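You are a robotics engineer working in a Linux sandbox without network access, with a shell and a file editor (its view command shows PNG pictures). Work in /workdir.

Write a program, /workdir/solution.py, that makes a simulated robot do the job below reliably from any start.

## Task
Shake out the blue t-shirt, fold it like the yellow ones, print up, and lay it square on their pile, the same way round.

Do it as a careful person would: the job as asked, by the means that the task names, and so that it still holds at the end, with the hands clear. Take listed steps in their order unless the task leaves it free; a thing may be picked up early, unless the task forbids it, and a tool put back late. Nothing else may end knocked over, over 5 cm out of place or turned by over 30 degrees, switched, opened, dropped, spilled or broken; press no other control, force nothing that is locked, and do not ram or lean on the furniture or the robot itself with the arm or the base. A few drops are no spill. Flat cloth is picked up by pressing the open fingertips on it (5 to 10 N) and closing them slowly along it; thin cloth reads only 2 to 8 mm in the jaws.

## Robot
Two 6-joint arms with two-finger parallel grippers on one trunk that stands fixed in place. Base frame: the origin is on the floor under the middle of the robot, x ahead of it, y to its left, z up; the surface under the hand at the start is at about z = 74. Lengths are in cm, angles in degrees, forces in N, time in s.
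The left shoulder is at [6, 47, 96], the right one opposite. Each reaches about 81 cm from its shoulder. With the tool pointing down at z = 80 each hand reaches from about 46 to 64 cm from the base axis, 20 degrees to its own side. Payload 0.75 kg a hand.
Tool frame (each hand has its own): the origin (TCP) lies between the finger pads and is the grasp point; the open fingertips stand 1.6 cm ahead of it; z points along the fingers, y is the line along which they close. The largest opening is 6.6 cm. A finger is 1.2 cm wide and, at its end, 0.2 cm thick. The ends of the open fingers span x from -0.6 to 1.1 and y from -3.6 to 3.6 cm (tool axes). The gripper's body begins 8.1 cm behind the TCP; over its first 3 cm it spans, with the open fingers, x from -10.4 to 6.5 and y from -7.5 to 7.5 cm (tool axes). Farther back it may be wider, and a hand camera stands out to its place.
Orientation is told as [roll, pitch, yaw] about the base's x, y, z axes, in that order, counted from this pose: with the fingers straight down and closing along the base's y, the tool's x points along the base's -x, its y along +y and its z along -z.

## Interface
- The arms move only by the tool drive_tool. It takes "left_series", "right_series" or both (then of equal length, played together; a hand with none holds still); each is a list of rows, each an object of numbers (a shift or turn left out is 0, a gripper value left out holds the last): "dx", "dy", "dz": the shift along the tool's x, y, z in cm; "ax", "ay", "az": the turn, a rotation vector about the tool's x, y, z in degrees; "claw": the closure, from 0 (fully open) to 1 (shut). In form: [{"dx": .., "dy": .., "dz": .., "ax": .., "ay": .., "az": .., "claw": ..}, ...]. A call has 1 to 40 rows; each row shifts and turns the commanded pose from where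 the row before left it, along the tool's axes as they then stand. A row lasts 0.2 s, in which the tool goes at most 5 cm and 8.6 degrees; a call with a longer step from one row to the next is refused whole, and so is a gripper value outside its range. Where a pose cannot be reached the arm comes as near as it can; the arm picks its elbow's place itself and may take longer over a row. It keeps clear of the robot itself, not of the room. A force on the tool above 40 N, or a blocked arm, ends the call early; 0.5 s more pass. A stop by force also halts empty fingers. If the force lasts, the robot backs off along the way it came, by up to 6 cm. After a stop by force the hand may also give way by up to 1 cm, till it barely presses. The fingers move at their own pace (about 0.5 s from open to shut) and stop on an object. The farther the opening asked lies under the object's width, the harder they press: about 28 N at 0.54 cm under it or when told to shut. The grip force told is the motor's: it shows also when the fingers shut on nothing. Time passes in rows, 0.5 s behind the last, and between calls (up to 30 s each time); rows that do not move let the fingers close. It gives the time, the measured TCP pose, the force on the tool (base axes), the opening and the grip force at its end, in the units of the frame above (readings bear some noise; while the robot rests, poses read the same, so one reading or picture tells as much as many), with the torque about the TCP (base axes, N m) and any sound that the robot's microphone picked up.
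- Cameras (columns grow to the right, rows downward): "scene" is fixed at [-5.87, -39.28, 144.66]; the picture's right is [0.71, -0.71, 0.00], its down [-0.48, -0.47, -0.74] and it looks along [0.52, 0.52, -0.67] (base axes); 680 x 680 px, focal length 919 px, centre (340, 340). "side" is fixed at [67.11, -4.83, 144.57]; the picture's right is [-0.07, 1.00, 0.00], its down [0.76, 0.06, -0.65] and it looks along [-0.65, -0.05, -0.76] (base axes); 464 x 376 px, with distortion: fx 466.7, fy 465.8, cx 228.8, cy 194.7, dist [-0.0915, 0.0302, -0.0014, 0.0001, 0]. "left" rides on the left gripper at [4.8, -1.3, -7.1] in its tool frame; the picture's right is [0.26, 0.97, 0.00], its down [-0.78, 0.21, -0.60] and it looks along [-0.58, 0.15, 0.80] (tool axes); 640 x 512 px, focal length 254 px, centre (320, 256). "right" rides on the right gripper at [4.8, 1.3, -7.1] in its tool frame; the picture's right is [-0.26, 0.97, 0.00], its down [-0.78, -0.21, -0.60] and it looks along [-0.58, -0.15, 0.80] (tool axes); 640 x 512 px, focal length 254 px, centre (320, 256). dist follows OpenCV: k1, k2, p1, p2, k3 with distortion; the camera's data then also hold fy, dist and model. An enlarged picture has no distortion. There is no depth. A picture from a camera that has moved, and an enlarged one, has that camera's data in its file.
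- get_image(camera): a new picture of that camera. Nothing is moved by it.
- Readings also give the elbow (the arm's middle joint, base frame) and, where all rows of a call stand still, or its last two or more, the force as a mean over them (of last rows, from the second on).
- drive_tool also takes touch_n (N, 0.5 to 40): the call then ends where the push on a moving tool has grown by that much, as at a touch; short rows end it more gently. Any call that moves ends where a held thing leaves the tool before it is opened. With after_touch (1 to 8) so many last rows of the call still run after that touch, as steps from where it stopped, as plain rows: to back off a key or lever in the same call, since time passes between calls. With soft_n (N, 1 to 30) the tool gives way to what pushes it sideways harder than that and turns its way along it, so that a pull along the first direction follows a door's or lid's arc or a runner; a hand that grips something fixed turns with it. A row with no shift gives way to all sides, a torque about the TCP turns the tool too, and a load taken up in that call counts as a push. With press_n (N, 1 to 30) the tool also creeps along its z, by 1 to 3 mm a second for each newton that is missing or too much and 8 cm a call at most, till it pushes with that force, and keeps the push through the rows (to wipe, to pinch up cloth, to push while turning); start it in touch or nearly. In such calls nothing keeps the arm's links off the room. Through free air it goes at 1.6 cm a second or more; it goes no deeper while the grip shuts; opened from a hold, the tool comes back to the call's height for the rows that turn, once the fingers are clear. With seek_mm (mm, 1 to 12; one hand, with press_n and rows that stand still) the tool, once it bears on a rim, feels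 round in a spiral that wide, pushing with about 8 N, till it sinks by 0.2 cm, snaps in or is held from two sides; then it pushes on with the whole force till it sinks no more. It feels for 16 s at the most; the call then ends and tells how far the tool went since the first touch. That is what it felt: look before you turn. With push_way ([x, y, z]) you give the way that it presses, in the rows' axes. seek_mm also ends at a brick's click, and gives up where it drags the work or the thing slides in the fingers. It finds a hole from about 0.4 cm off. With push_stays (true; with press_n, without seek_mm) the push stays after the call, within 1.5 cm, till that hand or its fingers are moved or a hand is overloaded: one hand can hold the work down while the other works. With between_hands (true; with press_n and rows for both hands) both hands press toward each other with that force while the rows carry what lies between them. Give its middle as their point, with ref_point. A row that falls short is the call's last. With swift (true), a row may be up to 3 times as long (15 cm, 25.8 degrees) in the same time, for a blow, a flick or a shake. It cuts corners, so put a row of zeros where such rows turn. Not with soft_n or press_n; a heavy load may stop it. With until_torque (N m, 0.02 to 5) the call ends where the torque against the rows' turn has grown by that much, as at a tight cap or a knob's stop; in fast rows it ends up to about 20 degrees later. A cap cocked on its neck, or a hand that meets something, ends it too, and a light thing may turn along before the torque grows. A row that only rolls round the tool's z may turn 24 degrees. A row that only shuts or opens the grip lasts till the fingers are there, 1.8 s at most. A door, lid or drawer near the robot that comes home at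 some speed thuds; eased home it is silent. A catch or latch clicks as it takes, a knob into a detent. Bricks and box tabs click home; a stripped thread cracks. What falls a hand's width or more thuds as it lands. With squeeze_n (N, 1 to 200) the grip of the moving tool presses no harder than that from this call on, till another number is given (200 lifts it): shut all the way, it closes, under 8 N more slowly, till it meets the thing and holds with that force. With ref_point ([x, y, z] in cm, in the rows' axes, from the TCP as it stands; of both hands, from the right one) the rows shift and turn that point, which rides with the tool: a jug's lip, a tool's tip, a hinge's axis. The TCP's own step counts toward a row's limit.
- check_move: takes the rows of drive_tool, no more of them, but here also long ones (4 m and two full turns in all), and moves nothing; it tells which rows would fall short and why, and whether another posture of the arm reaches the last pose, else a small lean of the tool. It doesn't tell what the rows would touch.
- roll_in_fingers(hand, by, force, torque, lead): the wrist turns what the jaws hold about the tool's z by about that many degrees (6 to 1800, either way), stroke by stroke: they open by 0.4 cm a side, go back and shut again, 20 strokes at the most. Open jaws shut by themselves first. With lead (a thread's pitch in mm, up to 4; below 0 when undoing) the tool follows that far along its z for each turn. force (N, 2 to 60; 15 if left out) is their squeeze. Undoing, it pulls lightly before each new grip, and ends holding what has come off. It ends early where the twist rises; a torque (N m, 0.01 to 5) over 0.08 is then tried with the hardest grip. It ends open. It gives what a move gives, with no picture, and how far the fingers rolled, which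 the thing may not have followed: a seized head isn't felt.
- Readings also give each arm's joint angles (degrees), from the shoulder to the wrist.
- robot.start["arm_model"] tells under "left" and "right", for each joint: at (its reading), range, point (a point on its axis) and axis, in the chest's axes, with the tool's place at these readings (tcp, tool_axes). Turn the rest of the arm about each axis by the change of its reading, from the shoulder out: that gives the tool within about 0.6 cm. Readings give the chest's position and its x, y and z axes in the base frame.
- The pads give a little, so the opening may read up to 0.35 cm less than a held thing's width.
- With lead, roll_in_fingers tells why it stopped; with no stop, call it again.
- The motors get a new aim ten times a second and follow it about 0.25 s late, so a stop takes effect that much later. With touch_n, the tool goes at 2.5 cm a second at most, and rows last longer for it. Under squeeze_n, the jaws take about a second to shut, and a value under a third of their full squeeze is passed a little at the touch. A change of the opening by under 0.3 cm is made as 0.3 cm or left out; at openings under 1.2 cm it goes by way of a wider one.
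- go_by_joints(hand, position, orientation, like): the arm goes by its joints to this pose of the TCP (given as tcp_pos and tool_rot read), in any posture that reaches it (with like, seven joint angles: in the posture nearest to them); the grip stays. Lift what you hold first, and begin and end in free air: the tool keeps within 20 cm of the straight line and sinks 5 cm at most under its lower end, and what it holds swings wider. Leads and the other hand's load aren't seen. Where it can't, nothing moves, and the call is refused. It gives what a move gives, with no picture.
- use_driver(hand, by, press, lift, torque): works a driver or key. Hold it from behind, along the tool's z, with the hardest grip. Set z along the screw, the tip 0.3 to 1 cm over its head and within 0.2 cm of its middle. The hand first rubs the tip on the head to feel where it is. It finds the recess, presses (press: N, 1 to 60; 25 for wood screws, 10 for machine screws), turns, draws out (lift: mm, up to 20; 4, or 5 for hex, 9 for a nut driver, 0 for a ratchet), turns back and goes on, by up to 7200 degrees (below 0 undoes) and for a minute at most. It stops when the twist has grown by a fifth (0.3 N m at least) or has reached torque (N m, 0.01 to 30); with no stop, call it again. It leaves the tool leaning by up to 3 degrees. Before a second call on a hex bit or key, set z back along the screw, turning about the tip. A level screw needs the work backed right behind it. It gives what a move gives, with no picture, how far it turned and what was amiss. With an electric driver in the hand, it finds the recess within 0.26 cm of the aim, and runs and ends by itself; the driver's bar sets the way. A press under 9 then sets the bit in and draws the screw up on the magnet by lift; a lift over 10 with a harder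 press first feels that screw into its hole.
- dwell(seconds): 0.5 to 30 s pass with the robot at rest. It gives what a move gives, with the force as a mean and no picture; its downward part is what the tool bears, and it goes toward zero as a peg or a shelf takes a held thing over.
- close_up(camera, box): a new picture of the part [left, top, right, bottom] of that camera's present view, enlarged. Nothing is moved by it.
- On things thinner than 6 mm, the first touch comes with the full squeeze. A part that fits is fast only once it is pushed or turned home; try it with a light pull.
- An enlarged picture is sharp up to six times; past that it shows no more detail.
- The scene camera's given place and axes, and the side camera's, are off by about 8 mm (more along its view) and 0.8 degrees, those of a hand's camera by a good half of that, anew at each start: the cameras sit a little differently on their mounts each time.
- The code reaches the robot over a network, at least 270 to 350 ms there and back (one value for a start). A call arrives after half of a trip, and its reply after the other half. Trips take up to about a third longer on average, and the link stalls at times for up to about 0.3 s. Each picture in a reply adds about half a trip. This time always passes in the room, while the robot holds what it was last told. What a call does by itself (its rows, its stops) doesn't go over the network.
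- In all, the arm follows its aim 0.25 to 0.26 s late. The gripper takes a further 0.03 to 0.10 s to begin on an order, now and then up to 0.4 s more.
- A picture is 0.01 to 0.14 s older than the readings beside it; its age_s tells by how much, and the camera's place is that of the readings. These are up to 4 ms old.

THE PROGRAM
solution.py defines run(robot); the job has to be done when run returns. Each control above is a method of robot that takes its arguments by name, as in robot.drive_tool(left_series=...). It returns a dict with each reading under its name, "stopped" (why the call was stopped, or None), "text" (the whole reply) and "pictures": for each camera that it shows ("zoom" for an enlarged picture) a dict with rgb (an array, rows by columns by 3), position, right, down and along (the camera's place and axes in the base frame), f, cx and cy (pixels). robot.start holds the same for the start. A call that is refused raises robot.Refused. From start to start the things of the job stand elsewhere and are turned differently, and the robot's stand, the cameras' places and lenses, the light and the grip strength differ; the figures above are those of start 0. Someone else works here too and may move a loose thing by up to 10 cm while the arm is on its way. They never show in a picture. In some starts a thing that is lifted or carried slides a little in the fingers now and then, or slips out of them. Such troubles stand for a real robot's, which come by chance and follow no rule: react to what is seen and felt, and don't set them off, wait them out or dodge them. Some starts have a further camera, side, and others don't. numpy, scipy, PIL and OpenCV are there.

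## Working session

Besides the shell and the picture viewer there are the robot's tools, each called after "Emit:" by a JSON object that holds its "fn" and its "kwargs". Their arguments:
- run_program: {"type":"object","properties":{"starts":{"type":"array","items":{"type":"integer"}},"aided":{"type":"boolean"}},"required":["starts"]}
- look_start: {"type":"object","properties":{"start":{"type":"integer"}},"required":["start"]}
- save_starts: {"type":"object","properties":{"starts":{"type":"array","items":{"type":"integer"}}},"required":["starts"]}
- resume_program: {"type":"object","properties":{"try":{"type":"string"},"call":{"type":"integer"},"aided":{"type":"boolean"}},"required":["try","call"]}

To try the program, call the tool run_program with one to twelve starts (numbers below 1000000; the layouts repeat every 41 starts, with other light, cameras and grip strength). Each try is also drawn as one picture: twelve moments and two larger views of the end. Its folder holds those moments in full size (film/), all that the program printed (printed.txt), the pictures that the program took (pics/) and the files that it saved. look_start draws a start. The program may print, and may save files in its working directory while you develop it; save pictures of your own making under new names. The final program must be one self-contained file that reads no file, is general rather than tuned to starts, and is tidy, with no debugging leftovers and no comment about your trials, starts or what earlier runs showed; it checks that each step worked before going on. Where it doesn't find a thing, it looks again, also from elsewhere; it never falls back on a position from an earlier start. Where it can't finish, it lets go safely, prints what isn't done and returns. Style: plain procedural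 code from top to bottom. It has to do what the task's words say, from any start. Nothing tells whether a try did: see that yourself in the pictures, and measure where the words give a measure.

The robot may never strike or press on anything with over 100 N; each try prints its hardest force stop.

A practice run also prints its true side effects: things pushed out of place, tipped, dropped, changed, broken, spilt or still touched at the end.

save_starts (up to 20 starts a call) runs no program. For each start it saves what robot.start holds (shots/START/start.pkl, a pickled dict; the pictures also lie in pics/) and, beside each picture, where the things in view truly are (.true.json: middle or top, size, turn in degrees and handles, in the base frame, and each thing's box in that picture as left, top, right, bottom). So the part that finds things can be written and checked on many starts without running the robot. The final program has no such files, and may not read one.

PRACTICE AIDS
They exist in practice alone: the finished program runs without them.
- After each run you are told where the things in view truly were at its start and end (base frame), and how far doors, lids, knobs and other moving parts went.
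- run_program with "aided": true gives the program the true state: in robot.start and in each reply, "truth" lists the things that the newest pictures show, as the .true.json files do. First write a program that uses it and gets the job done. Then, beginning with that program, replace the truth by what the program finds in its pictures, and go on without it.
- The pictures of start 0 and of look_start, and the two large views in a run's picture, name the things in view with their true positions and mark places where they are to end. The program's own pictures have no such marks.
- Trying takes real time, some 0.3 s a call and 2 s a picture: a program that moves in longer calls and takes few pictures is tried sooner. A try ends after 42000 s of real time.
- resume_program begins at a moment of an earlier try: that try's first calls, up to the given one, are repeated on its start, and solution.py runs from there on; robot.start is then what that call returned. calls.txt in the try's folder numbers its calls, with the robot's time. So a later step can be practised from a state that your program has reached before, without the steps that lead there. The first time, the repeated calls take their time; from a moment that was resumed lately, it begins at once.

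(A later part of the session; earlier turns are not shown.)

Emit:
{"fn": "run_program", "kwargs": {"starts": [41,54,59,63,43,45,77,51,52,58,66,68]}}

```text
start 41: the program ran to its end; ended at 323 s after 161 calls; force stops 0; side effects: none; picture: runs/012_start41/film.png
truly, at the start (base frame, cm): blue t-shirt middle [36.7, -9.7, 77.2], its own corners (two of the hem, then the upper outer ends) [[29.1, -7.5, 74.1], [36.2, -9.2, 74.1], [38.1, -20.7, 74.1], [34.0, -0.6, 74.1]], the middle of its top edge [43.9, -14.6, 74.5], 21% lying open; checked napkin middle [40.2, -43.4, 76.5], its own corners [[38.0, -43.2, 75.2], [38.1, -31.9, 74.4], [40.0, -54.7, 77.2], [36.7, -49.5, 74.0]], 19% lying open; folded yellow t-shirt middle [45.3, 36.2, 77.1], turned -76.0 degrees; folded yellow t-shirt middle [46.6, 36.3, 75.0], turned -79.0 degrees
truly, at the end (base frame, cm): blue t-shirt middle [45.4, 1.2, 74.5], its own corners (two of the hem, then the upper outer ends) [[25.8, 16.2, 74.2], [25.7, -13.8, 74.2], [54.1, -16.7, 74.7], [53.7, 18.5, 74.1]], the middle of its top edge [65.4, 1.5, 74.2], 93% lying open; folded yellow t-shirt middle [45.3, 36.2, 77.1], turned -76.0 degrees; folded yellow t-shirt middle [46.6, 36.3, 75.0], turned -79.0 degrees; checked napkin middle [40.2, -43.4, 76.5], its own corners [[38.0, -43.2, 75.2], [38.1, -31.9, 74.4], [40.0, -54.7, 77.2], [36.7, -49.5, 74.0]], 19% lying open
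Not done: the blue shirt did not come to lie neatly on the pile

start 54: the program ran to its end; ended at 284 s after 140 calls; force stops 0; side effects: none; picture: runs/012_start54/film.png
truly, at the start (base frame, cm): blue t-shirt middle [37.8, -5.6, 77.2], its own corners (two of the hem, then the upper outer ends) [[30.0, -3.7, 74.1], [37.2, -5.0, 74.1], [39.6, -16.5, 74.1], [34.7, 3.4, 74.1]], the middle of its top edge [45.1, -10.2, 74.5], 20% lying open; checked napkin middle [40.2, -43.4, 76.5], its own corners [[38.0, -43.2, 75.2], [38.1, -31.9, 74.4], [40.0, -54.7, 77.2], [36.7, -49.5, 74.0]], 19% lying open; folded yellow t-shirt middle [45.6, 32.0, 77.1], turned -86.0 degrees; folded yellow t-shirt middle [46.9, 31.5, 75.0], turned -89.0 degrees
truly, at the end (base frame, cm): blue t-shirt middle [42.7, 32.5, 79.8], its own corners (two of the hem, then the upper outer ends) [[47.1, 38.1, 78.7], [48.9, 28.7, 78.3], [47.2, 32.9, 78.2], [47.0, 35.2, 78.3]], the middle of its top edge [54.2, 33.3, 78.7], 29% lying open; folded yellow t-shirt middle [44.0, 31.7, 77.1], turned -85.0 degrees; folded yellow t-shirt middle [45.6, 31.8, 75.0], turned -86.0 degrees; checked napkin middle [40.2, -43.4, 76.5], its own corners [[38.0, -43.2, 75.2], [38.1, -31.9, 74.4], [40.0, -54.7, 77.2], [36.7, -49.5, 74.0]], 19% lying open
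neat False
The blue shirt lies folded on the pile.

start 59: the program ran to its end; ended at 305 s after 160 calls; force stops 0; side effects: none; picture: runs/012_start59/film.png
truly, at the start (base frame, cm): blue t-shirt middle [38.3, -9.4, 77.2], its own corners (two of the hem, then the upper outer ends) [[30.3, -9.3, 74.1], [37.6, -9.0, 74.1], [42.5, -19.6, 74.1], [33.3, -1.3, 74.1]], the middle of its top edge [46.5, -12.2, 74.5], 21% lying open; checked napkin middle [40.2, -43.4, 76.5], its own corners [[38.0, -43.2, 75.2], [38.1, -31.9, 74.4], [40.0, -54.7, 77.2], [36.7, -49.5, 74.0]], 19% lying open; folded yellow t-shirt middle [45.5, 38.2, 77.1], turned -85.0 degrees; folded yellow t-shirt middle [46.8, 37.8, 75.0], turned -87.0 degrees
truly, at the end (base frame, cm): blue t-shirt middle [46.1, 1.0, 74.5], its own corners (two of the hem, then the upper outer ends) [[26.9, 16.0, 74.9], [25.6, -14.1, 75.5], [56.4, -19.3, 74.1], [53.7, 17.3, 74.1]], the middle of its top edge [65.9, 1.7, 74.2], 91% lying open; folded yellow t-shirt middle [45.5, 38.2, 77.1], turned -85.0 degrees; folded yellow t-shirt middle [46.8, 37.8, 75.0], turned -87.0 degrees; checked napkin middle [40.2, -43.4, 76.5], its own corners [[38.0, -43.2, 75.2], [38.1, -31.9, 74.4], [40.0, -54.7, 77.2], [36.7, -49.5, 74.0]], 19% lying open
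Not done: the blue shirt did not come to lie neatly on the pile

start 63: the program ran to its end; ended at 278 s after 137 calls; force stops 0; side effects: none; picture: runs/012_start63/film.png
truly, at the start (base frame, cm): blue t-shirt middle [41.0, -4.7, 77.2], its own corners (two of the hem, then the upper outer ends) [[33.2, -6.3, 74.1], [40.2, -4.5, 74.1], [47.3, -13.8, 74.1], [34.4, 2.1, 74.1]], the middle of its top edge [49.6, -5.7, 74.5], 21% lying open; folded yellow t-shirt middle [45.4, 32.9, 77.1], turned -92.0 degrees; folded yellow t-shirt middle [46.4, 31.8, 75.0], turned -95.0 degrees; checked napkin middle [40.2, -43.4, 76.5], its own corners [[38.0, -43.2, 75.2], [38.1, -31.9, 74.4], [40.0, -54.7, 77.2], [36.7, -49.5, 74.0]], 19% lying open
truly, at the end (base frame, cm): blue t-shirt middle [44.5, 32.4, 79.7], its own corners (two of the hem, then the upper outer ends) [[51.5, 41.6, 78.2], [50.9, 28.3, 78.9], [50.0, 31.9, 78.6], [50.2, 35.4, 78.6]], the middle of its top edge [56.1, 30.2, 77.8], 30% lying open; folded yellow t-shirt middle [44.2, 32.2, 77.1], turned -92.0 degrees; folded yellow t-shirt middle [45.8, 31.9, 75.0], turned -92.0 degrees; checked napkin middle [40.2, -43.4, 76.5], its own corners [[38.0, -43.2, 75.2], [38.1, -31.9, 74.4], [40.0, -54.7, 77.2], [36.7, -49.5, 74.0]], 19% lying open
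neat True
The blue shirt lies folded on the pile.

start 43: the program ran to its end; ended at 308 s after 147 calls; force stops 0; side effects: none; picture: runs/012_start43/film.png
truly, at the start (base frame, cm): blue t-shirt middle [32.6, -12.5, 77.2], its own corners (two of the hem, then the upper outer ends) [[24.7, -13.2, 74.1], [31.9, -12.1, 74.1], [37.9, -22.1, 74.1], [26.8, -5.0, 74.1]], the middle of its top edge [41.0, -14.4, 74.5], 20% lying open; folded yellow t-shirt middle [40.9, 21.7, 77.1], turned -80.0 degrees; folded yellow t-shirt middle [42.2, 21.8, 75.0], turned -83.0 degrees; checked napkin middle [35.2, -48.4, 76.5], its own corners [[33.0, -48.2, 75.2], [33.1, -36.9, 74.4], [35.0, -59.7, 77.2], [31.7, -54.5, 74.0]], 19% lying open
truly, at the end (base frame, cm): blue t-shirt middle [38.2, 21.6, 80.0], its own corners (two of the hem, then the upper outer ends) [[43.1, 26.5, 78.7], [45.4, 19.8, 78.5], [43.9, 19.2, 79.9], [41.9, 22.9, 78.4]], the middle of its top edge [48.1, 23.2, 78.3], 26% lying open; folded yellow t-shirt middle [39.1, 22.0, 77.1], turned -86.0 degrees; folded yellow t-shirt middle [40.7, 22.3, 75.0], turned -87.0 degrees; checked napkin middle [35.2, -48.4, 76.5], its own corners [[33.0, -48.2, 75.2], [33.1, -36.9, 74.4], [35.0, -59.7, 77.2], [31.7, -54.5, 74.0]], 19% lying open
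neat True
The blue shirt lies folded on the pile.

start 45: the program ran to its end; ended at 312 s after 147 calls; force stops 0; side effects: none; picture: runs/012_start45/film.png
truly, at the start (base frame, cm): blue t-shirt middle [32.5, -3.9, 77.2], its own corners (two of the hem, then the upper outer ends) [[24.6, -3.2, 74.1], [31.9, -3.5, 74.1], [36.0, -14.4, 74.1], [28.2, 4.5, 74.1]], the middle of its top edge [40.5, -7.4, 74.5], 21% lying open; checked napkin middle [35.2, -43.4, 76.5], its own corners [[33.0, -43.2, 75.2], [33.1, -31.9, 74.4], [35.0, -54.7, 77.2], [31.7, -49.5, 74.0]], 19% lying open; folded yellow t-shirt middle [41.5, 29.5, 77.1], turned -115.0 degrees; folded yellow t-shirt middle [42.0, 28.9, 75.0], turned -117.0 degrees
truly, at the end (base frame, cm): blue t-shirt middle [40.3, 29.2, 79.8], its own corners (two of the hem, then the upper outer ends) [[49.6, 30.9, 79.0], [45.4, 23.3, 78.9], [42.8, 25.0, 79.8], [47.8, 28.2, 78.6]], the middle of its top edge [50.8, 23.7, 79.5], 28% lying open; folded yellow t-shirt middle [41.5, 28.2, 77.1], turned -112.0 degrees; folded yellow t-shirt middle [42.2, 27.9, 75.0], turned -114.0 degrees; checked napkin middle [35.2, -43.4, 76.5], its own corners [[33.0, -43.2, 75.2], [33.1, -31.9, 74.4], [35.0, -54.7, 77.2], [31.7, -49.5, 74.0]], 19% lying open
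neat True
The blue shirt lies folded on the pile.

start 77: the program ran to its end; ended at 338 s after 163 calls; force stops 0; side effects: none; picture: runs/012_start77/film.png
truly, at the start (base frame, cm): blue t-shirt middle [37.4, -8.3, 77.2], its own corners (two of the hem, then the upper outer ends) [[29.8, -5.9, 74.1], [36.9, -7.8, 74.1], [38.5, -19.3, 74.1], [35.0, 0.8, 74.1]], the middle of its top edge [44.4, -13.4, 74.5], 20% lying open; folded yellow t-shirt middle [45.8, 24.7, 77.1], turned -55.0 degrees; folded yellow t-shirt middle [46.9, 24.3, 75.0], turned -58.0 degrees; checked napkin middle [40.2, -43.4, 76.5], its own corners [[38.0, -43.2, 75.2], [38.1, -31.9, 74.4], [40.0, -54.7, 77.2], [36.7, -49.5, 74.0]], 19% lying open
truly, at the end (base frame, cm): blue t-shirt middle [43.9, 23.5, 79.7], its own corners (two of the hem, then the upper outer ends) [[44.0, 34.9, 76.4], [52.1, 21.3, 78.3], [49.0, 25.9, 78.7], [47.1, 28.6, 79.5]], the middle of its top edge [53.7, 28.2, 78.1], 29% lying open; folded yellow t-shirt middle [43.2, 23.0, 77.1], turned -58.0 degrees; folded yellow t-shirt middle [44.2, 23.9, 75.0], turned -59.0 degrees
neat False
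The blue shirt lies folded on the pile.

start 51: the program ran to its end; ended at 306 s after 147 calls; force stops 0; side effects: none; picture: runs/012_start51/film.png
truly, at the start (base frame, cm): blue t-shirt middle [32.0, -12.2, 77.2], its own corners (two of the hem, then the upper outer ends) [[24.8, -15.5, 74.1], [31.3, -12.1, 74.1], [40.2, -19.6, 74.1], [24.1, -7.1, 74.1]], the middle of its top edge [40.7, -11.3, 74.5], 20% lying open; checked napkin middle [35.2, -48.4, 76.5], its own corners [[33.0, -48.2, 75.2], [33.1, -36.9, 74.4], [35.0, -59.7, 77.2], [31.7, -54.5, 74.0]], 19% lying open; folded yellow t-shirt middle [40.7, 26.5, 77.1], turned -100.0 degrees; folded yellow t-shirt middle [41.6, 25.1, 75.0], turned -102.0 degrees
truly, at the end (base frame, cm): blue t-shirt middle [38.8, 26.3, 79.5], its own corners (two of the hem, then the upper outer ends) [[47.0, 30.8, 79.1], [47.5, 18.6, 78.8], [44.3, 17.8, 79.5], [44.6, 25.4, 80.3]], the middle of its top edge [50.2, 26.0, 78.3], 28% lying open; folded yellow t-shirt middle [39.0, 26.2, 77.1], turned -98.0 degrees; folded yellow t-shirt middle [40.0, 25.2, 75.0], turned -99.0 degrees; checked napkin middle [35.2, -48.4, 76.5], its own corners [[33.0, -48.2, 75.2], [33.1, -36.9, 74.4], [35.0, -59.7, 77.2], [31.7, -54.5, 74.0]], 19% lying open
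neat True
The blue shirt lies folded on the pile.

start 52: the program ran to its end; ended at 363 s after 178 calls; force stops 0; side effects: none; picture: runs/012_start52/film.png
truly, at the start (base frame, cm): blue t-shirt middle [39.2, -10.8, 77.2], its own corners (two of the hem, then the upper outer ends) [[31.4, -12.3, 74.1], [38.5, -10.6, 74.1], [45.3, -20.0, 74.1], [32.8, -3.9, 74.1]], the middle of its top edge [47.8, -12.1, 74.5], 21% lying open; folded yellow t-shirt middle [45.4, 30.3, 77.1], turned -84.0 degrees; folded yellow t-shirt middle [46.7, 30.0, 75.0], turned -87.0 degrees; checked napkin middle [40.2, -43.4, 76.5], its own corners [[38.0, -43.2, 75.2], [38.1, -31.9, 74.4], [40.0, -54.7, 77.2], [36.7, -49.5, 74.0]], 19% lying open
truly, at the end (base frame, cm): blue t-shirt middle [44.0, 0.0, 74.5], its own corners (two of the hem, then the upper outer ends) [[26.1, 15.5, 74.2], [25.3, -15.0, 75.4], [53.7, -19.2, 74.1], [52.3, 16.2, 74.2]], the middle of its top edge [63.5, 0.5, 74.2], 88% lying open; folded yellow t-shirt middle [46.0, 31.4, 77.1], turned -82.0 degrees; folded yellow t-shirt middle [47.3, 31.9, 75.0], turned -85.0 degrees; checked napkin middle [40.2, -43.4, 76.5], its own corners [[38.0, -43.2, 75.2], [38.1, -31.9, 74.4], [40.0, -54.7, 77.2], [36.7, -49.5, 74.0]], 19% lying open
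Not done: the blue shirt did not come to lie neatly on the pile

start 58: the program ran to its end; ended at 313 s after 153 calls; force stops 0; side effects: none; picture: runs/012_start58/film.png
truly, at the start (base frame, cm): blue t-shirt middle [37.8, -1.2, 77.2], its own corners (two of the hem, then the upper outer ends) [[30.2, -3.5, 74.1], [37.0, -1.0, 74.1], [44.9, -9.6, 74.1], [30.6, 4.9, 74.1]], the middle of its top edge [46.4, -1.4, 74.5], 21% lying open; folded yellow t-shirt middle [45.7, 29.7, 77.1], turned -75.0 degrees; folded yellow t-shirt middle [47.0, 29.9, 75.0], turned -78.0 degrees; checked napkin middle [40.2, -43.4, 76.5], its own corners [[38.0, -43.2, 75.2], [38.1, -31.9, 74.4], [40.0, -54.7, 77.2], [36.7, -49.5, 74.0]], 19% lying open
truly, at the end (base frame, cm): blue t-shirt middle [41.5, 29.2, 79.5], its own corners (two of the hem, then the upper outer ends) [[45.4, 38.4, 79.5], [49.7, 24.6, 78.3], [48.0, 30.9, 78.3], [45.4, 31.2, 78.7]], the middle of its top edge [52.5, 32.1, 77.8], 31% lying open; folded yellow t-shirt middle [41.1, 29.2, 77.1], turned -72.0 degrees; folded yellow t-shirt middle [42.7, 29.6, 75.0], turned -75.0 degrees
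neat False
The blue shirt lies folded on the pile.

start 66: the program ran to its end; ended at 314 s after 153 calls; force stops 0; side effects: none; picture: runs/012_start66/film.png
truly, at the start (base frame, cm): blue t-shirt middle [40.0, -10.1, 77.2], its own corners (two of the hem, then the upper outer ends) [[32.3, -8.2, 74.1], [39.4, -9.6, 74.1], [41.7, -21.0, 74.1], [37.0, -1.1, 74.1]], the middle of its top edge [47.3, -14.8, 74.5], 21% lying open; folded yellow t-shirt middle [45.8, 18.7, 77.1], turned -84.0 degrees; folded yellow t-shirt middle [47.2, 18.4, 75.0], turned -86.0 degrees; checked napkin middle [40.2, -53.4, 76.5], its own corners [[38.0, -53.2, 75.2], [38.1, -41.9, 74.4], [40.0, -64.7, 77.2], [36.7, -59.5, 74.0]], 19% lying open
truly, at the end (base frame, cm): blue t-shirt middle [44.6, 19.1, 79.5], its own corners (two of the hem, then the upper outer ends) [[53.3, 24.7, 79.3], [55.5, 12.7, 78.8], [50.6, 20.2, 79.3], [49.8, 23.1, 79.5]], the middle of its top edge [55.3, 18.8, 78.3], 27% lying open; folded yellow t-shirt middle [44.8, 19.4, 77.1], turned -87.0 degrees; folded yellow t-shirt middle [46.5, 19.6, 75.0], turned -87.0 degrees; checked napkin middle [40.2, -53.4, 76.5], its own corners [[38.0, -53.2, 75.2], [38.1, -41.9, 74.4], [40.0, -64.7, 77.2], [36.7, -59.5, 74.0]], 19% lying open
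neat True
The blue shirt lies folded on the pile.

start 68: the program ran to its end; ended at 301 s after 151 calls; force stops 0; side effects: none; picture: runs/012_start68/film.png
truly, at the start (base frame, cm): blue t-shirt middle [35.8, -11.8, 77.2], its own corners (two of the hem, then the upper outer ends) [[28.1, -9.8, 74.1], [35.2, -11.3, 74.1], [37.5, -22.7, 74.1], [32.9, -2.8, 74.1]], the middle of its top edge [43.1, -16.5, 74.5], 21% lying open; checked napkin middle [35.2, -48.4, 76.5], its own corners [[33.0, -48.2, 75.2], [33.1, -36.9, 74.4], [35.0, -59.7, 77.2], [31.7, -54.5, 74.0]], 19% lying open; folded yellow t-shirt middle [40.4, 28.8, 77.1], turned -88.0 degrees; folded yellow t-shirt middle [41.5, 28.1, 75.0], turned -91.0 degrees
truly, at the end (base frame, cm): blue t-shirt middle [38.7, 28.4, 79.5], its own corners (two of the hem, then the upper outer ends) [[46.3, 36.0, 78.4], [48.3, 22.9, 78.5], [46.2, 25.4, 78.9], [44.0, 30.3, 79.7]], the middle of its top edge [50.0, 28.4, 78.3], 29% lying open; folded yellow t-shirt middle [38.8, 28.1, 77.1], turned -91.0 degrees; folded yellow t-shirt middle [40.2, 28.1, 75.0], turned -90.0 degrees; checked napkin middle [35.2, -48.4, 76.5], its own corners [[33.0, -48.2, 75.2], [33.1, -36.9, 74.4], [35.0, -59.7, 77.2], [31.7, -54.5, 74.0]], 19% lying open
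neat False
The blue shirt lies folded on the pile.
```

```bash
cd /workdir; for s in 41 59 52; do echo "== $s"; grep -E "^(variant|STEP|lie|hem|fold|MISHAP|pinch|top|lay|push|pile|moved|reach|STOP|span|seen)" runs/012_start$s/trace.txt | cut -c1-190; done
```

```text
== 41
variant {'take_gap': 4.5, 'narrow': 0.8, 'taper': 0.0}
pile [45.16 35.93] 13.12 4.00 22.05 19.00 -31.60
seen 293.40 12.80
STEP lay_on_pile
STEP fold_side
STEP spread_by_hem
hem 281.31 16 [ 28.66 -16.02]
STEP spread_by_corners
pinch [(array([33.6,  1. ]), 11, 0), (array([ 37.8, -21.7]), -23, 0)]
moved 0.00 16.92
span 29.40 19.40
span 32.80 18.00
span 36.20 16.00
span 39.60 14.00
span 43.00 14.70
seen 1066.16 36.48
STEP lay_on_pile
STEP fold_side
STEP spread_by_hem
hem 18.16 2 [29.47  0.36]
pinch [(array([30.8, 15.5]), 227, 0), (array([ 31.5, -14.7]), -41, 0)]
moved 0.00 0.00
seen 1438.32 81.00
STEP lay_on_pile
lie [24.46  0.85] -0.91 halves [15.9  16.58] length 43.81 ink 25.56 ['right', 'left'] []
STEP fold_side
lie [24.46  0.85] -0.91 halves [15.9  16.58] length 43.81 ink 25.56 ['right', 'left'] []
pinch [(array([25.6, -6.7]), -1, 0), (array([65. , -7.3]), 19, 39)]
moved 0.00 0.00
fold 11.20 3.20
seen 1057.80 75.16
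STEP lay_on_pile
lie [25.28 -4.86] -1.00 halves [16.11  7.5 ] length 43.13 ink 25.36 ['left'] ['right']
STEP fold_side
lie [25.28 -4.86] -1.00 halves [16.11  7.5 ] length 43.13 ink 25.36 ['left'] ['right']
pinch [(array([61.2,  3.6]), -21, 36), (array([26.9,  4.2]), -1, 0)]
moved 0.00 0.00
fold 12.20 0.70
seen 781.36 77.92
STEP lay_on_pile
lie [25.36 -2.97] -1.66 halves [10.86  8.04] length 43.33 ink 25.50 [] ['right']
STEP fold_side
lie [25.36 -2.97] -1.66 halves [10.86  8.04] length 43.33 ink 25.50 [] ['right']
STEP spread_by_hem
hem 78.47 88 [ 41.33 -11.58]
STEP spread_by_corners
pinch [(array([26.7,  5.7]), 44, 3), (array([ 66.9, -10.3]), 37, 39)]
moved 0.00 0.00
seen 815.24 39.36
STEP lay_on_pile
STEP fold_side
STEP spread_by_hem
hem 86.28 180 [61.47 -5.48]
STEP spread_by_corners
pinch [(array([61.5, 21. ]), -38, 6), (array([ 43.4, -19.5]), -61, 0)]
moved 0.00 3.68
seen 805.84 0.00
STEP lay_on_pile
STEP fold_side
STEP spread_by_hem
hem 91.89 20 [36.79 -3.63]
STEP spread_by_corners
pinch [(array([32.8, 11.2]), 61, 0), (array([ 61.6, -20.2]), 60, 9)]
moved 0.00 0.00
span 43.00 14.10
seen 970.60 0.00
STEP lay_on_pile
STEP fold_side
STEP spread_by_hem
hem 15.47 0 [31.16  0.52]
pinch [(array([33.1, 15.2]), 41, 0), (array([ 33.7, -15.3]), -33, 0)]
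moved 0.00 0.00
== 59
variant {'take_gap': 6.4, 'narrow': 0.8, 'taper': 0.0}
pile [45.02 38.31] 5.37 3.50 22.27 19.22 -31.20
seen 284.56 15.16
STEP lay_on_pile
STEP fold_side
STEP spread_by_hem
hem 290.83 34 [ 32.57 -17.63]
STEP spread_by_corners
pinch [(array([32.3,  0.3]), 26, 0), (array([ 42.4, -19.7]), 1, 0)]
moved 0.00 20.72
span 29.40 19.40
span 32.80 16.80
span 36.20 15.00
span 39.60 14.90
span 43.00 12.80
seen 1094.32 56.32
STEP lay_on_pile
lie [29.97 -0.39] 2.47 halves [16.69 15.7 ] length 34.12 ink 23.66 ['right', 'left'] []
STEP fold_side
lie [29.97 -0.39] 2.47 halves [16.69 15.7 ] length 34.12 ink 23.66 ['right', 'left'] []
STEP spread_by_hem
hem 13.93 4 [29.96 -0.15]
pinch [(array([30.7, 14.8]), 228, 0), (array([ 32.1, -14.8]), -36, 0)]
moved 0.00 0.00
seen 1420.04 80.00
STEP lay_on_pile
lie [24.65  0.7 ] -1.38 halves [15.86 16.23] length 43.84 ink 25.73 ['right', 'left'] []
STEP fold_side
lie [24.65  0.7 ] -1.38 halves [15.86 16.23] length 43.84 ink 25.73 ['right', 'left'] []
pinch [(array([26.2, -7. ]), -1, 0), (array([65. , -7.9]), 19, 39)]
moved 0.00 0.00
fold 11.70 2.70
seen 1007.16 72.92
STEP lay_on_pile
lie [24.58 -4.73] 0.37 halves [15.71  6.65] length 43.51 ink 25.76 ['left'] ['right']
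STEP fold_side
lie [24.58 -4.73] 0.37 halves [15.71  6.65] length 43.51 ink 25.76 ['left'] ['right']
pinch [(array([62.7,  4.7]), -20, 39), (array([25.8,  4.5]), 0, 0)]
moved 0.00 0.00
fold 11.20 1.70
seen 780.84 72.84
STEP lay_on_pile
lie [24.97 -0.55] -3.44 halves [10.52  7.98] length 42.71 ink 25.23 [] []
STEP fold_side
lie [24.97 -0.55] -3.44 halves [10.52  7.98] length 42.71 ink 25.23 [] []
STEP spread_by_hem
hem 81.44 268 [41.05  8.78]
STEP spread_by_corners
pinch [(array([26.2,  8.5]), 41, 3), (array([65.8, -7.8]), 39, 39)]
moved 0.00 0.00
seen 784.28 40.16
STEP lay_on_pile
STEP fold_side
STEP spread_by_hem
hem 102.63 178 [62.89 -5.74]
STEP spread_by_corners
pinch [(array([57.9, 23.1]), 23, 0), (array([ 46.8, -19.9]), -55, 0)]
moved 0.00 0.72
seen 980.44 0.00
STEP lay_on_pile
STEP fold_side
STEP spread_by_hem
hem 90.35 294 [42.25 16.86]
STEP spread_by_corners
pinch [(array([30.4, 11.5]), 54, 0), (array([ 62.7, -20.7]), 54, 12)]
moved 0.00 0.00
seen 990.64 0.00
STEP lay_on_pile
STEP fold_side
STEP spread_by_hem
hem 17.19 0 [31.94  0.77]
pinch [(array([33.6, 15.2]), 36, 0), (array([ 32.8, -14.1]), -234, 0)]
moved 0.00 0.00
== 52
variant {'take_gap': 6.4, 'narrow': 0.8, 'taper': 0.6}
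pile [46.06 30.18] 6.29 4.00 22.14 18.82 -31.20
seen 289.96 3.64
STEP lay_on_pile
STEP fold_side
STEP spread_by_hem
hem 284.81 34 [ 34.6  -19.23]
STEP spread_by_corners
pile [46.08 30.44] 6.19 22.27 18.71
push [-0.44  4.98] -6.19 1.90 2.55 96.19 [-0.04  0.34 -0.94]
pile [46.27 35.18] -2.47 22.31 18.57
pinch [(array([32.7, -2.5]), 36, 0), (array([ 46. , -20.5]), 3, 0)]
moved 0.00 14.56
span 29.40 19.30
span 32.80 17.80
span 36.20 16.30
span 39.60 15.50
span 43.00 13.50
seen 1039.08 38.96
STEP lay_on_pile
STEP fold_side
STEP spread_by_hem
hem 14.47 0 [30.8   0.43]
pinch [(array([32.5, 15. ]), 222, 0), (array([ 32.7, -14.5]), -43, 0)]
moved 0.00 0.00
seen 1431.60 78.64
STEP lay_on_pile
lie [24.8  0.7] -0.75 halves [15.9  16.34] length 43.76 ink 25.69 ['right', 'left'] []
STEP fold_side
lie [24.8  0.7] -0.75 halves [15.9  16.34] length 43.76 ink 25.69 ['right', 'left'] []
pinch [(array([26.4, -7.3]), -1, 0), (array([63.9, -6.6]), 19, 39)]
moved 0.00 0.00
fold 11.70 2.70
seen 1044.92 72.52
STEP lay_on_pile
lie [25.04 -4.6 ] 1.78 halves [15.75  7.62] length 43.49 ink 25.55 ['left'] ['right']
STEP fold_side
lie [25.04 -4.6 ] 1.78 halves [15.75  7.62] length 43.49 ink 25.55 ['left'] ['right']
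pinch [(array([62.3,  5. ]), -18, 36), (array([26.2,  5.1]), 2, 0)]
moved 0.00 0.00
fold 11.70 1.20
seen 779.32 74.52
STEP lay_on_pile
lie [25.13 -2.66] 1.78 halves [10.69  8.08] length 43.64 ink 25.61 [] []
STEP fold_side
lie [25.13 -2.66] 1.78 halves [10.69  8.08] length 43.64 ink 25.61 [] []
STEP spread_by_hem
hem 86.48 270 [51.97  8.67]
STEP spread_by_corners
pinch [(array([65.1,  7.3]), -25, 39), (array([25.8, -9. ]), -37, 6)]
moved 0.00 0.00
seen 785.88 7.64
STEP lay_on_pile
STEP fold_side
STEP spread_by_hem
hem 106.98 182 [64.02  6.67]
STEP spread_by_corners
pinch [(array([50.6, 20.6]), 51, 0), (array([ 57.6, -23.8]), -17, 0)]
moved 0.00 0.00
seen 810.96 0.00
STEP lay_on_pile
STEP fold_side
STEP spread_by_hem
hem 95.26 340 [35.99  4.39]
STEP spread_by_corners
pinch [(array([62.1, 22.2]), -46, 6), (array([ 32. , -10.4]), -60, 0)]
moved 0.00 0.00
seen 912.12 0.00
STEP lay_on_pile
STEP fold_side
STEP spread_by_hem
hem 23.41 358 [32.43  0.75]
pinch [(array([34.9, 15.3]), 35, 0), (array([ 34.9, -12.9]), -226, 0)]
moved 0.00 0.00
push [-0.19 -4.74] 8.66 -4.19 -3.53 -92.47 [-0.01 -0.34 -0.94]
pile [46.74 31.65] 8.92 22.31 18.66
```

```bash
cd /workdir; for s in 54 63 43 45 77 51 58 66 68; do echo "== $s"; grep -E "^(variant|lie|MISHAP|top|lay|reach|STOP)" runs/012_start$s/trace.txt | cut -c1-190; done; cat dev/big.py dev/t18.py; ls runs/012_start54 | head -80
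```

```text
== 54
variant {'take_gap': 5.5, 'narrow': 0.8, 'taper': 0.0}
lie [24.34  1.03] -0.16 halves [15.66 16.23] length 43.72 ink 25.47 ['right', 'left'] []
lie [24.34  1.03] -0.16 halves [15.66 16.23] length 43.72 ink 25.47 ['right', 'left'] []
lie [24.17 -5.36] 3.34 halves [15.96  7.14] length 43.60 ink 25.50 ['left'] ['right']
lie [24.17 -5.36] 3.34 halves [15.96  7.14] length 43.60 ink 25.50 ['left'] ['right']
lie [23.77 -2.84] 0.59 halves [10.05  7.95] length 43.25 ink 25.51 [] ['left', 'right']
reach 4.84 12.29 11.80
lay 21.18 17.68 1.64
top [-0.76  0.27] 9.00 22.39 20.97 0.91 [-5.5  -1.57]
top_side
== 63
variant {'take_gap': 4.5, 'narrow': 1.25, 'taper': 0.0}
lie [24.51  1.01] 0.02 halves [15.64 16.27] length 43.35 ink 25.41 ['right', 'left'] []
lie [24.51  1.01] 0.02 halves [15.64 16.27] length 43.35 ink 25.41 ['right', 'left'] []
lie [25.2  -4.52] 1.71 halves [15.72  6.56] length 43.00 ink 25.36 ['left'] ['right']
lie [25.2  -4.52] 1.71 halves [15.72  6.56] length 43.00 ink 25.36 ['left'] ['right']
lie [25.08 -2.09] 1.54 halves [9.43 7.41] length 43.19 ink 25.56 [] ['left', 'right']
reach 4.68 12.89 12.00
lay 21.25 19.75 -5.57
top [0.59 0.04] 2.50 22.40 21.46 0.91 [-6.27 -1.55]
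top_side
== 43
variant {'take_gap': 5.5, 'narrow': 1.25, 'taper': 0.0}
lie [29.16  0.63] 0.90 halves [16.44 15.71] length 34.12 ink 22.62 ['right', 'left'] []
lie [29.16  0.63] 0.90 halves [16.44 15.71] length 34.12 ink 22.62 ['right', 'left'] []
lie [24.59  1.06] 1.35 halves [15.64 16.2 ] length 43.75 ink 25.53 ['right', 'left'] []
lie [24.59  1.06] 1.35 halves [15.64 16.2 ] length 43.75 ink 25.53 ['right', 'left'] []
lie [25.79 -3.43] 2.96 halves [15.88  7.07] length 43.00 ink 25.22 ['left'] ['right']
lie [25.79 -3.43] 2.96 halves [15.88  7.07] length 43.00 ink 25.22 ['left'] ['right']
lie [25.6  -1.48] 3.15 halves [9.55 8.14] length 43.43 ink 25.65 [] ['left', 'right']
reach 6.63 14.31 13.80
lay 21.34 17.84 -6.93
top [-1.12 -1.05] 3.00 21.63 18.90 0.91 [-5.71 -0.52]
top_side
== 45
variant {'take_gap': 6.4, 'narrow': 1.25, 'taper': 0.0}
lie [24.74  0.83] -1.21 halves [15.96 16.43] length 43.93 ink 25.59 ['right', 'left'] []
lie [24.74  0.83] -1.21 halves [15.96 16.43] length 43.93 ink 25.59 ['right', 'left'] []
lie [25.26 -2.54] -3.09 halves [15.78  7.29] length 43.89 ink 25.58 ['left'] ['right']
lie [25.26 -2.54] -3.09 halves [15.78  7.29] length 43.89 ink 25.58 ['left'] ['right']
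lie [25.58 -0.4 ] -3.96 halves [9.9  8.33] length 44.02 ink 25.59 [] ['left', 'right']
reach 4.02 13.21 11.40
lay 21.54 19.54 3.15
top [-1.14  0.51] 5.00 22.86 20.76 0.91 [-6.37 -1.82]
top_side
== 77
variant {'take_gap': 4.5, 'narrow': 0.8, 'taper': 0.6}
lie [24.69  0.6 ] -0.89 halves [15.99 16.5 ] length 44.07 ink 25.69 ['right', 'left'] []
lie [24.69  0.6 ] -0.89 halves [15.99 16.5 ] length 44.07 ink 25.69 ['right', 'left'] []
lie [25.16 -4.26] -0.36 halves [15.87  6.62] length 43.54 ink 25.66 ['left'] ['right']
lie [25.16 -4.26] -0.36 halves [15.87  6.62] length 43.54 ink 25.66 ['left'] ['right']
lie [25.21 -2.54] 0.05 halves [9.58 7.35] length 43.71 ink 25.74 [] ['left', 'right']
reach 2.38 11.50 10.80
lay 21.35 21.35 -3.90
top [-0.78 -0.75] 4.00 21.32 23.71 0.87 [-5.62 -0.99]
top_side
== 51
variant {'take_gap': 5.5, 'narrow': 0.8, 'taper': 0.6}
lie [24.66  0.98] -1.40 halves [15.81 16.33] length 43.66 ink 25.53 ['right', 'left'] []
lie [24.66  0.98] -1.40 halves [15.81 16.33] length 43.66 ink 25.53 ['right', 'left'] []
lie [24.93 -5.02] 0.20 halves [16.1   7.47] length 43.21 ink 25.41 ['left'] ['right']
lie [24.93 -5.02] 0.20 halves [16.1   7.47] length 43.21 ink 25.41 ['left'] ['right']
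lie [25.13 -2.56] -0.06 halves [8.89 8.37] length 43.20 ink 25.70 [] ['left', 'right']
reach 1.67 11.30 10.60
lay 21.03 23.03 -5.85
top [-0.54 -0.5 ] 5.00 22.27 20.18 0.92 [-5.63 -0.07]
top_side
== 58
variant {'take_gap': 4.5, 'narrow': 1.25, 'taper': 0.6}
lie [29.55  0.41] 1.40 halves [16.32 16.14] length 33.83 ink 23.35 ['right', 'left'] []
lie [29.55  0.41] 1.40 halves [16.32 16.14] length 33.83 ink 23.35 ['right', 'left'] []
lie [24.41  1.13] -1.02 halves [16.09 16.36] length 43.62 ink 25.47 ['right', 'left'] []
lie [24.41  1.13] -1.02 halves [16.09 16.36] length 43.62 ink 25.47 ['right', 'left'] []
lie [24.78 -5.03] 1.66 halves [15.87  6.3 ] length 43.13 ink 25.38 ['left'] ['right']
lie [24.78 -5.03] 1.66 halves [15.87  6.3 ] length 43.13 ink 25.38 ['left'] ['right']
lie [25.03 -1.58] -0.43 halves [9.23 7.79] length 43.27 ink 25.52 [] ['left', 'right']
reach 3.29 12.52 11.38
lay 21.15 20.15 -1.09
top [-0.27 -1.05] 2.50 22.08 22.57 0.89 [-5.62 -0.45]
top_side
== 66
variant {'take_gap': 5.5, 'narrow': 1.25, 'taper': 0.6}
lie [29.98  1.91] -1.45 halves [16.23 15.82] length 33.55 ink 23.97 ['right', 'left'] []
lie [29.98  1.91] -1.45 halves [16.23 15.82] length 33.55 ink 23.97 ['right', 'left'] []
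lie [24.44  0.58] 0.66 halves [15.9 16.3] length 43.68 ink 25.54 ['right', 'left'] []
lie [24.44  0.58] 0.66 halves [15.9 16.3] length 43.68 ink 25.54 ['right', 'left'] []
lie [25.18 -4.41] 0.22 halves [15.78  6.11] length 43.50 ink 25.58 ['left'] ['right']
lie [25.18 -4.41] 0.22 halves [15.78  6.11] length 43.50 ink 25.58 ['left'] ['right']
lie [25.34 -1.76] 0.85 halves [9.32 7.67] length 43.32 ink 25.60 [] ['left', 'right']
reach 2.77 11.00 10.80
lay 21.06 23.06 -13.29
top [-0.03 -0.39] 0.50 21.83 19.81 0.93 [-6.29 -0.6 ]
top_side
== 68
variant {'take_gap': 6.4, 'narrow': 1.25, 'taper': 0.6}
lie [24.8   0.55] -0.45 halves [15.67 16.44] length 43.80 ink 25.71 ['right', 'left'] []
lie [24.8   0.55] -0.45 halves [15.67 16.44] length 43.80 ink 25.71 ['right', 'left'] []
lie [25.97 -3.04] -0.19 halves [15.49  6.89] length 42.68 ink 25.34 ['left'] ['right']
lie [25.97 -3.04] -0.19 halves [15.49  6.89] length 42.68 ink 25.34 ['left'] ['right']
lie [25.75 -0.68] -1.56 halves [9.85 7.71] length 43.40 ink 25.70 [] ['left', 'right']
reach 1.86 11.69 11.40
lay 21.06 22.56 -0.18
top [-0.89 -0.08] 8.50 22.32 21.34 0.91 [-5.72 -1.46]
top_side
from lib import *
import lib
def groups(run):
    V=ready(run); ks=[int(os.path.basename(f)[1:4]) for f in sorted(glob.glob(f'/workdir/runs/{run}/i*seen.jpg'))]
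    return {k:[V[j] for j in sorted(V) if j<=k][-int(os.environ.get('NV',4)):] for k in ks}
def hi(views,box,s=10,z=74.3,ticks=True):
    X,Y=np.mgrid[box[1]:box[0]:-1/s,box[3]:box[2]:-1/s]; best=np.full(X.shape,999.); im=np.zeros(X.shape+(3,),np.uint8)
    for v in views:
        C,R=camera_pose(v); r=(np.dstack([X,Y,0*X+z])-C)@R; px=(v.f*r[...,:2]/np.maximum(r[...,2:],1e-3)+v.centre).astype(np.float32).clip(-9,9999)
        a=cv2.remap(v.rgb,px,None,cv2.INTER_CUBIC); ok=cv2.remap((~S.fingers[v.hand]).astype(np.uint8),px,None,0)>0
        sl=np.where(ok,np.hypot(X-C[0],Y-C[1])/(C[2]-z),999); im[sl<best]=a[sl<best]; best=np.minimum(best,sl)
    if ticks:
        for x in range(-100,100,10):
            if box[0]<x<box[1]: cv2.putText(im,'-%d'%x,(0,int((box[1]-x)*s)+4),0,.4,(255,255,255))
            if box[2]<x<box[3]: cv2.putText(im,'|%d'%x,(int((box[3]-x)*s)-1,im.shape[0]-4),0,.4,(255,255,255))
    return im
if __name__=='__main__':
    # big.py out scale cols box run:idx,idx ...
    out,s,cols=sys.argv[1],float(sys.argv[2]),int(sys.argv[3]); box=eval(sys.argv[4]); ims=[];lab=[]
    for a in sys.argv[5:]:
        run,idx=a.split(':'); r,st=run.split('_'); G=groups(f'{r}_start{st}'); ks=list(G)
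        for i in idx.split(','):
            if -len(ks)<=int(i)<len(ks): ims.append(hi(G[ks[int(i)]],box,s)); lab.append(f'{st}:{ks[int(i)]}')
            else: ims.append(np.zeros((4,4,3),np.uint8)); lab.append('')
    grid(ims,cols,f'/workdir/v/{out}.jpg',labels=lab)
from lib import *
import big
ims=[];lab=[]
for s in sys.argv[2:]:
    d=f'/workdir/runs/{sys.argv[1]}_start{s}/'
    for p in ('hang_left','hang_right','hang_s*'):
        f=glob.glob(d+f'i*_{p}.jpg'); ims.append(cv2.resize(cv2.imread(f[-1])[...,::-1],(450,360)) if f else np.zeros((360,450,3),np.uint8)); lab.append(f'{s} {p}')
    os.environ['NV']='2'; G=big.groups(f'{sys.argv[1]}_start{s}')
    P=[l for l in open(d+'trace.txt') if l.startswith('pile')][-1]; c=np.array(P.split('[')[1].split(']')[0].split(),float)
    ims.append(big.hi(G[list(G)[-1]][-1:],(c[0]-16,c[0]+16,c[1]-16,c[1]+16),360/32,z=79.2)); lab.append('end')
grid(ims,4,'/workdir/v/a.jpg',labels=lab)
calls.txt
film
film.png
i032_seen.jpg
i053_seen.jpg
i071_seen.jpg
i086_seen.jpg
i101_seen.jpg
i121_hang_side.jpg
i122_hang_left.jpg
i123_hang_right.jpg
i130_seen.jpg
i131_top_side.jpg
i140_end_side.jpg
pics
printed.txt
solution.py
trace.txt
v004.pkl
v004.png
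v005.pkl
v005.png
v007.pkl
v007.png
v008.pkl
v008.png
v010.pkl
v010.png
v011.pkl
v011.png
v013.pkl
v013.png
v014.pkl
v014.png
v016.pkl
v016.png
v017.pkl
v017.png
v019.pkl
v019.png
v020.pkl
v020.png
v022.pkl
v022.png
v023.pkl
v023.png
v025.pkl
v025.png
v026.pkl
v026.png
v028.pkl
v028.png
v029.pkl
v029.png
v031.pkl
v031.png
v032.pkl
v032.png
v034.pkl
v034.png
v035.pkl
v035.png
v049.pkl
v049.png
v050.pkl
v050.png
v052.pkl
v052.png
v053.pkl
v053.png
v056.pkl
v056.png
v057.pkl
v057.png
v067.pkl
v067.png
v068.pkl
v068.png
v070.pkl
v070.png
```

```bash
cd /workdir/dev; sed -i "s/P=\[l for l in open(d+'trace.txt') if l.startswith('pile')\]\[-1\]/L=open(d+'trace.txt').read().split('\\\\ntop ')[0].split('\\\\n'); P=[l for l in L if l.startswith('pile')][-1]/" t18.py; sed -i "s/for p in ('hang_left','hang_right','hang_s\*')/for p in ('hang_left','hang_right','hang_s*','top_s*')/; s/grid(ims,4/grid(ims,5/" t18.py; python3 t18.py 012 54 63 43 45 && cp ../v/a.jpg ../v/a1.jpg && python3 t18.py 012 77 51 58 66 68 && cp ../v/a.jpg ../v/a2.jpg; python3 big.py b 8 6 '(18,74,-22,18)' 012_41:3,4 012_59:3,4 012_52:3,4 012_54:3,4 012_63:3,4 012_43:3,4 012_45:3,4 012_51:3,4 012_66:3,4
```

```text
(no output)
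```

View /workdir/v/a1.jpg

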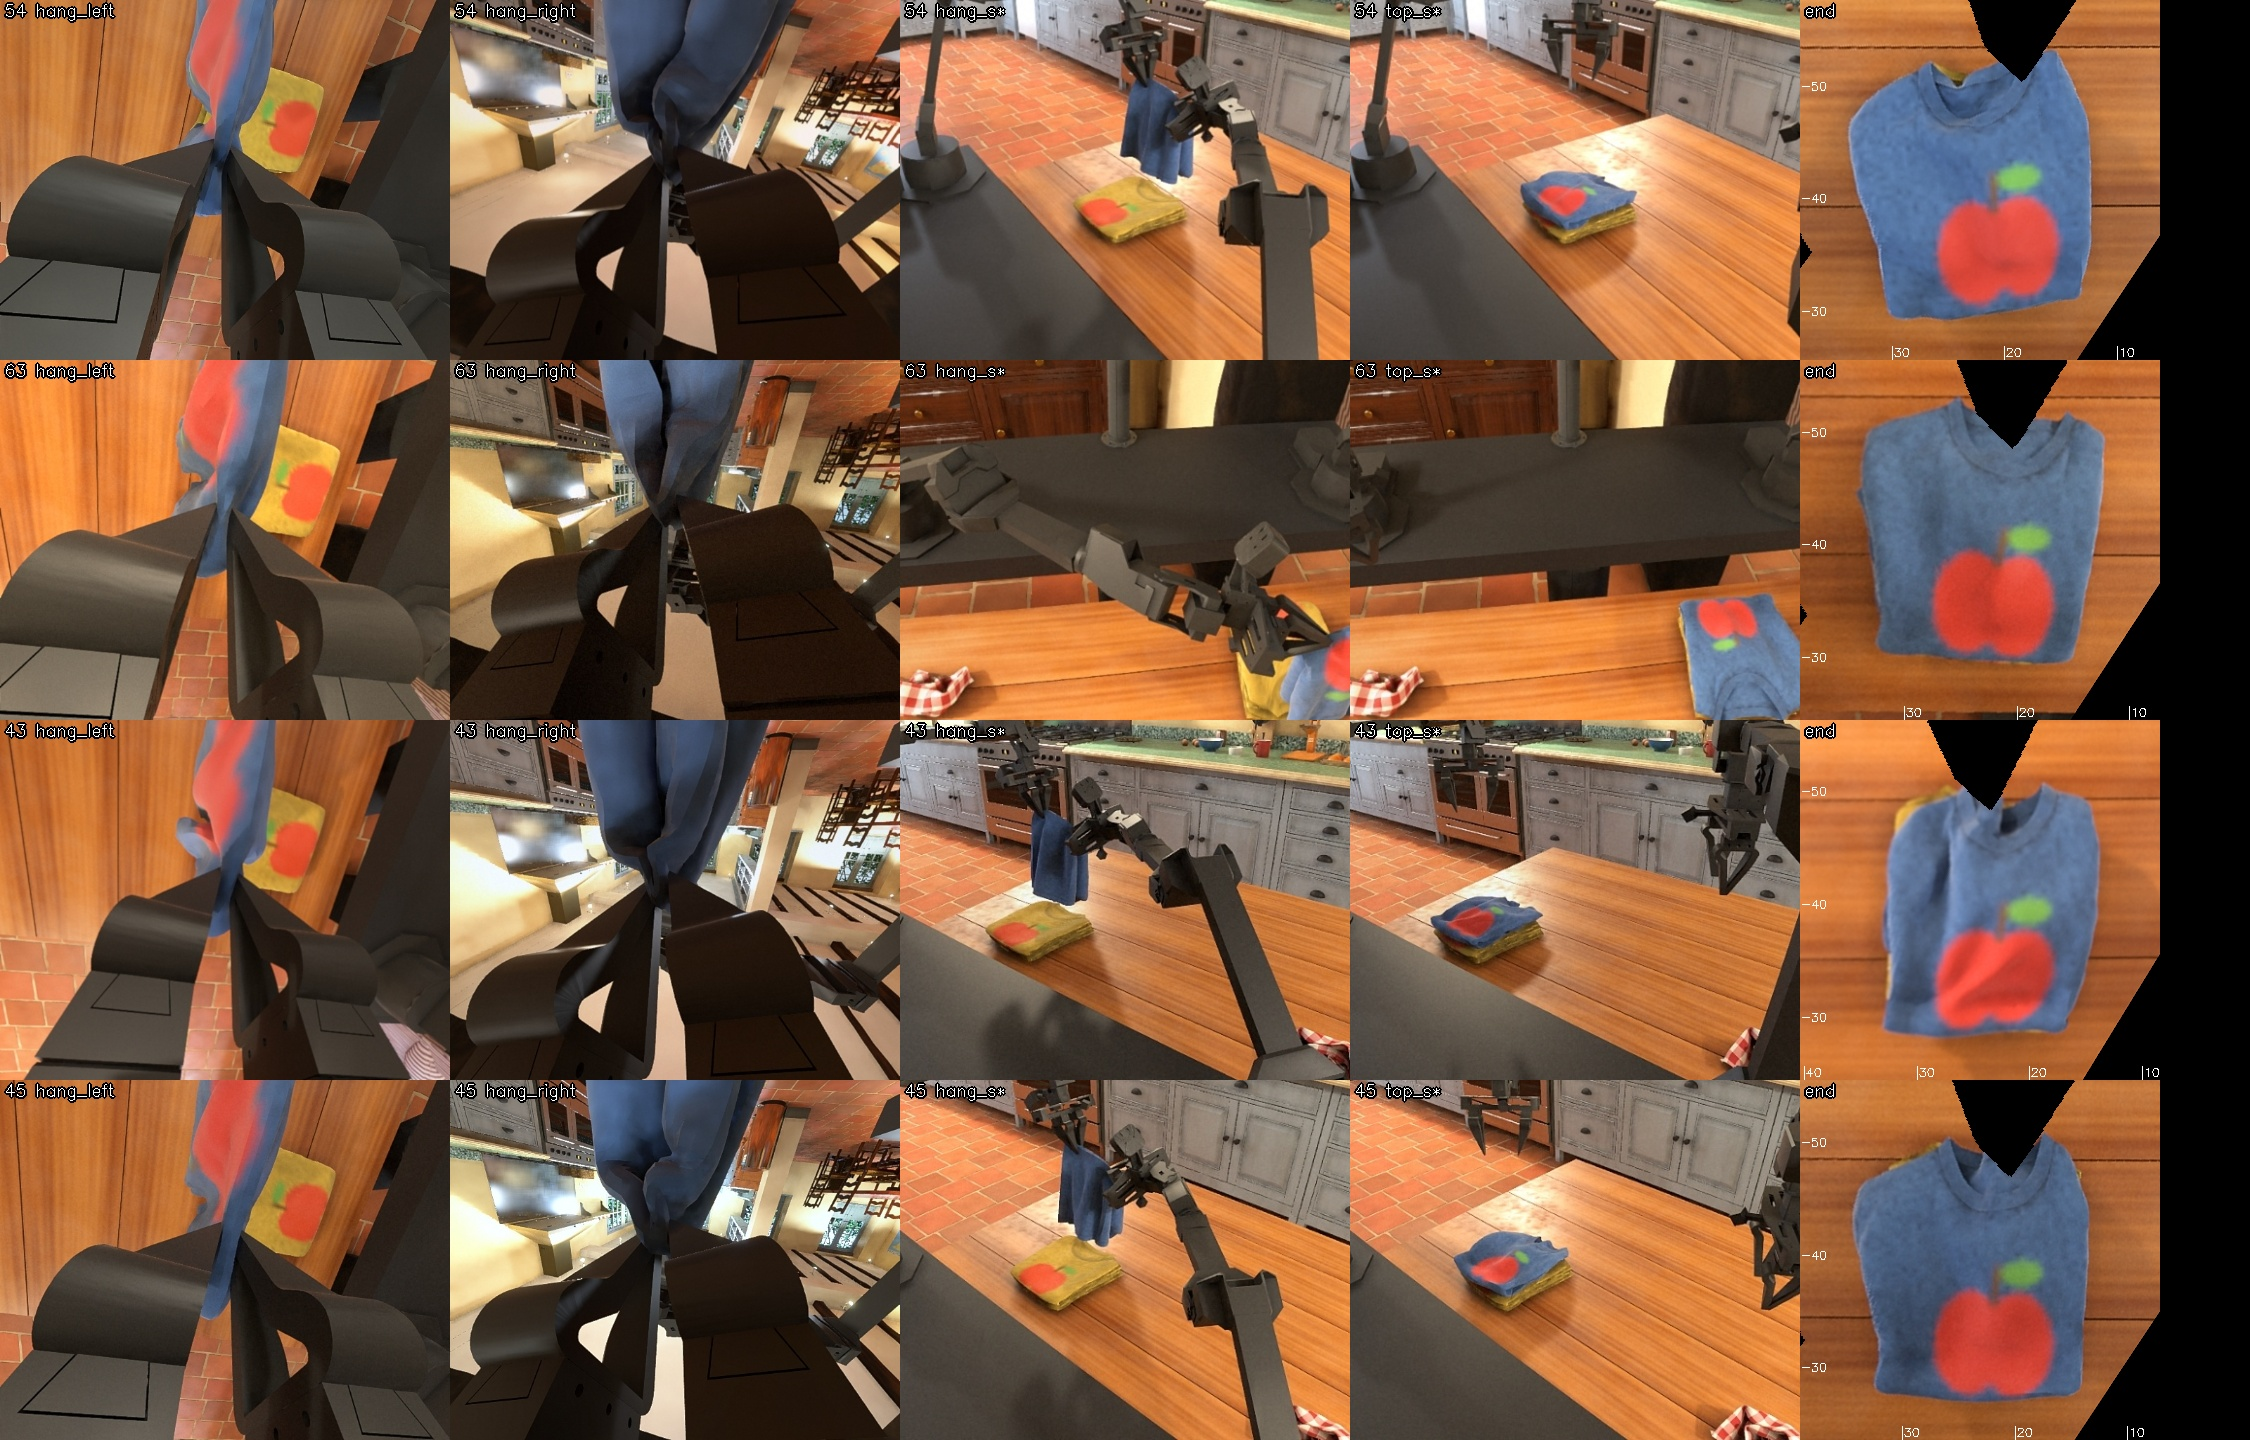

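View /workdir/v/a2.jpg

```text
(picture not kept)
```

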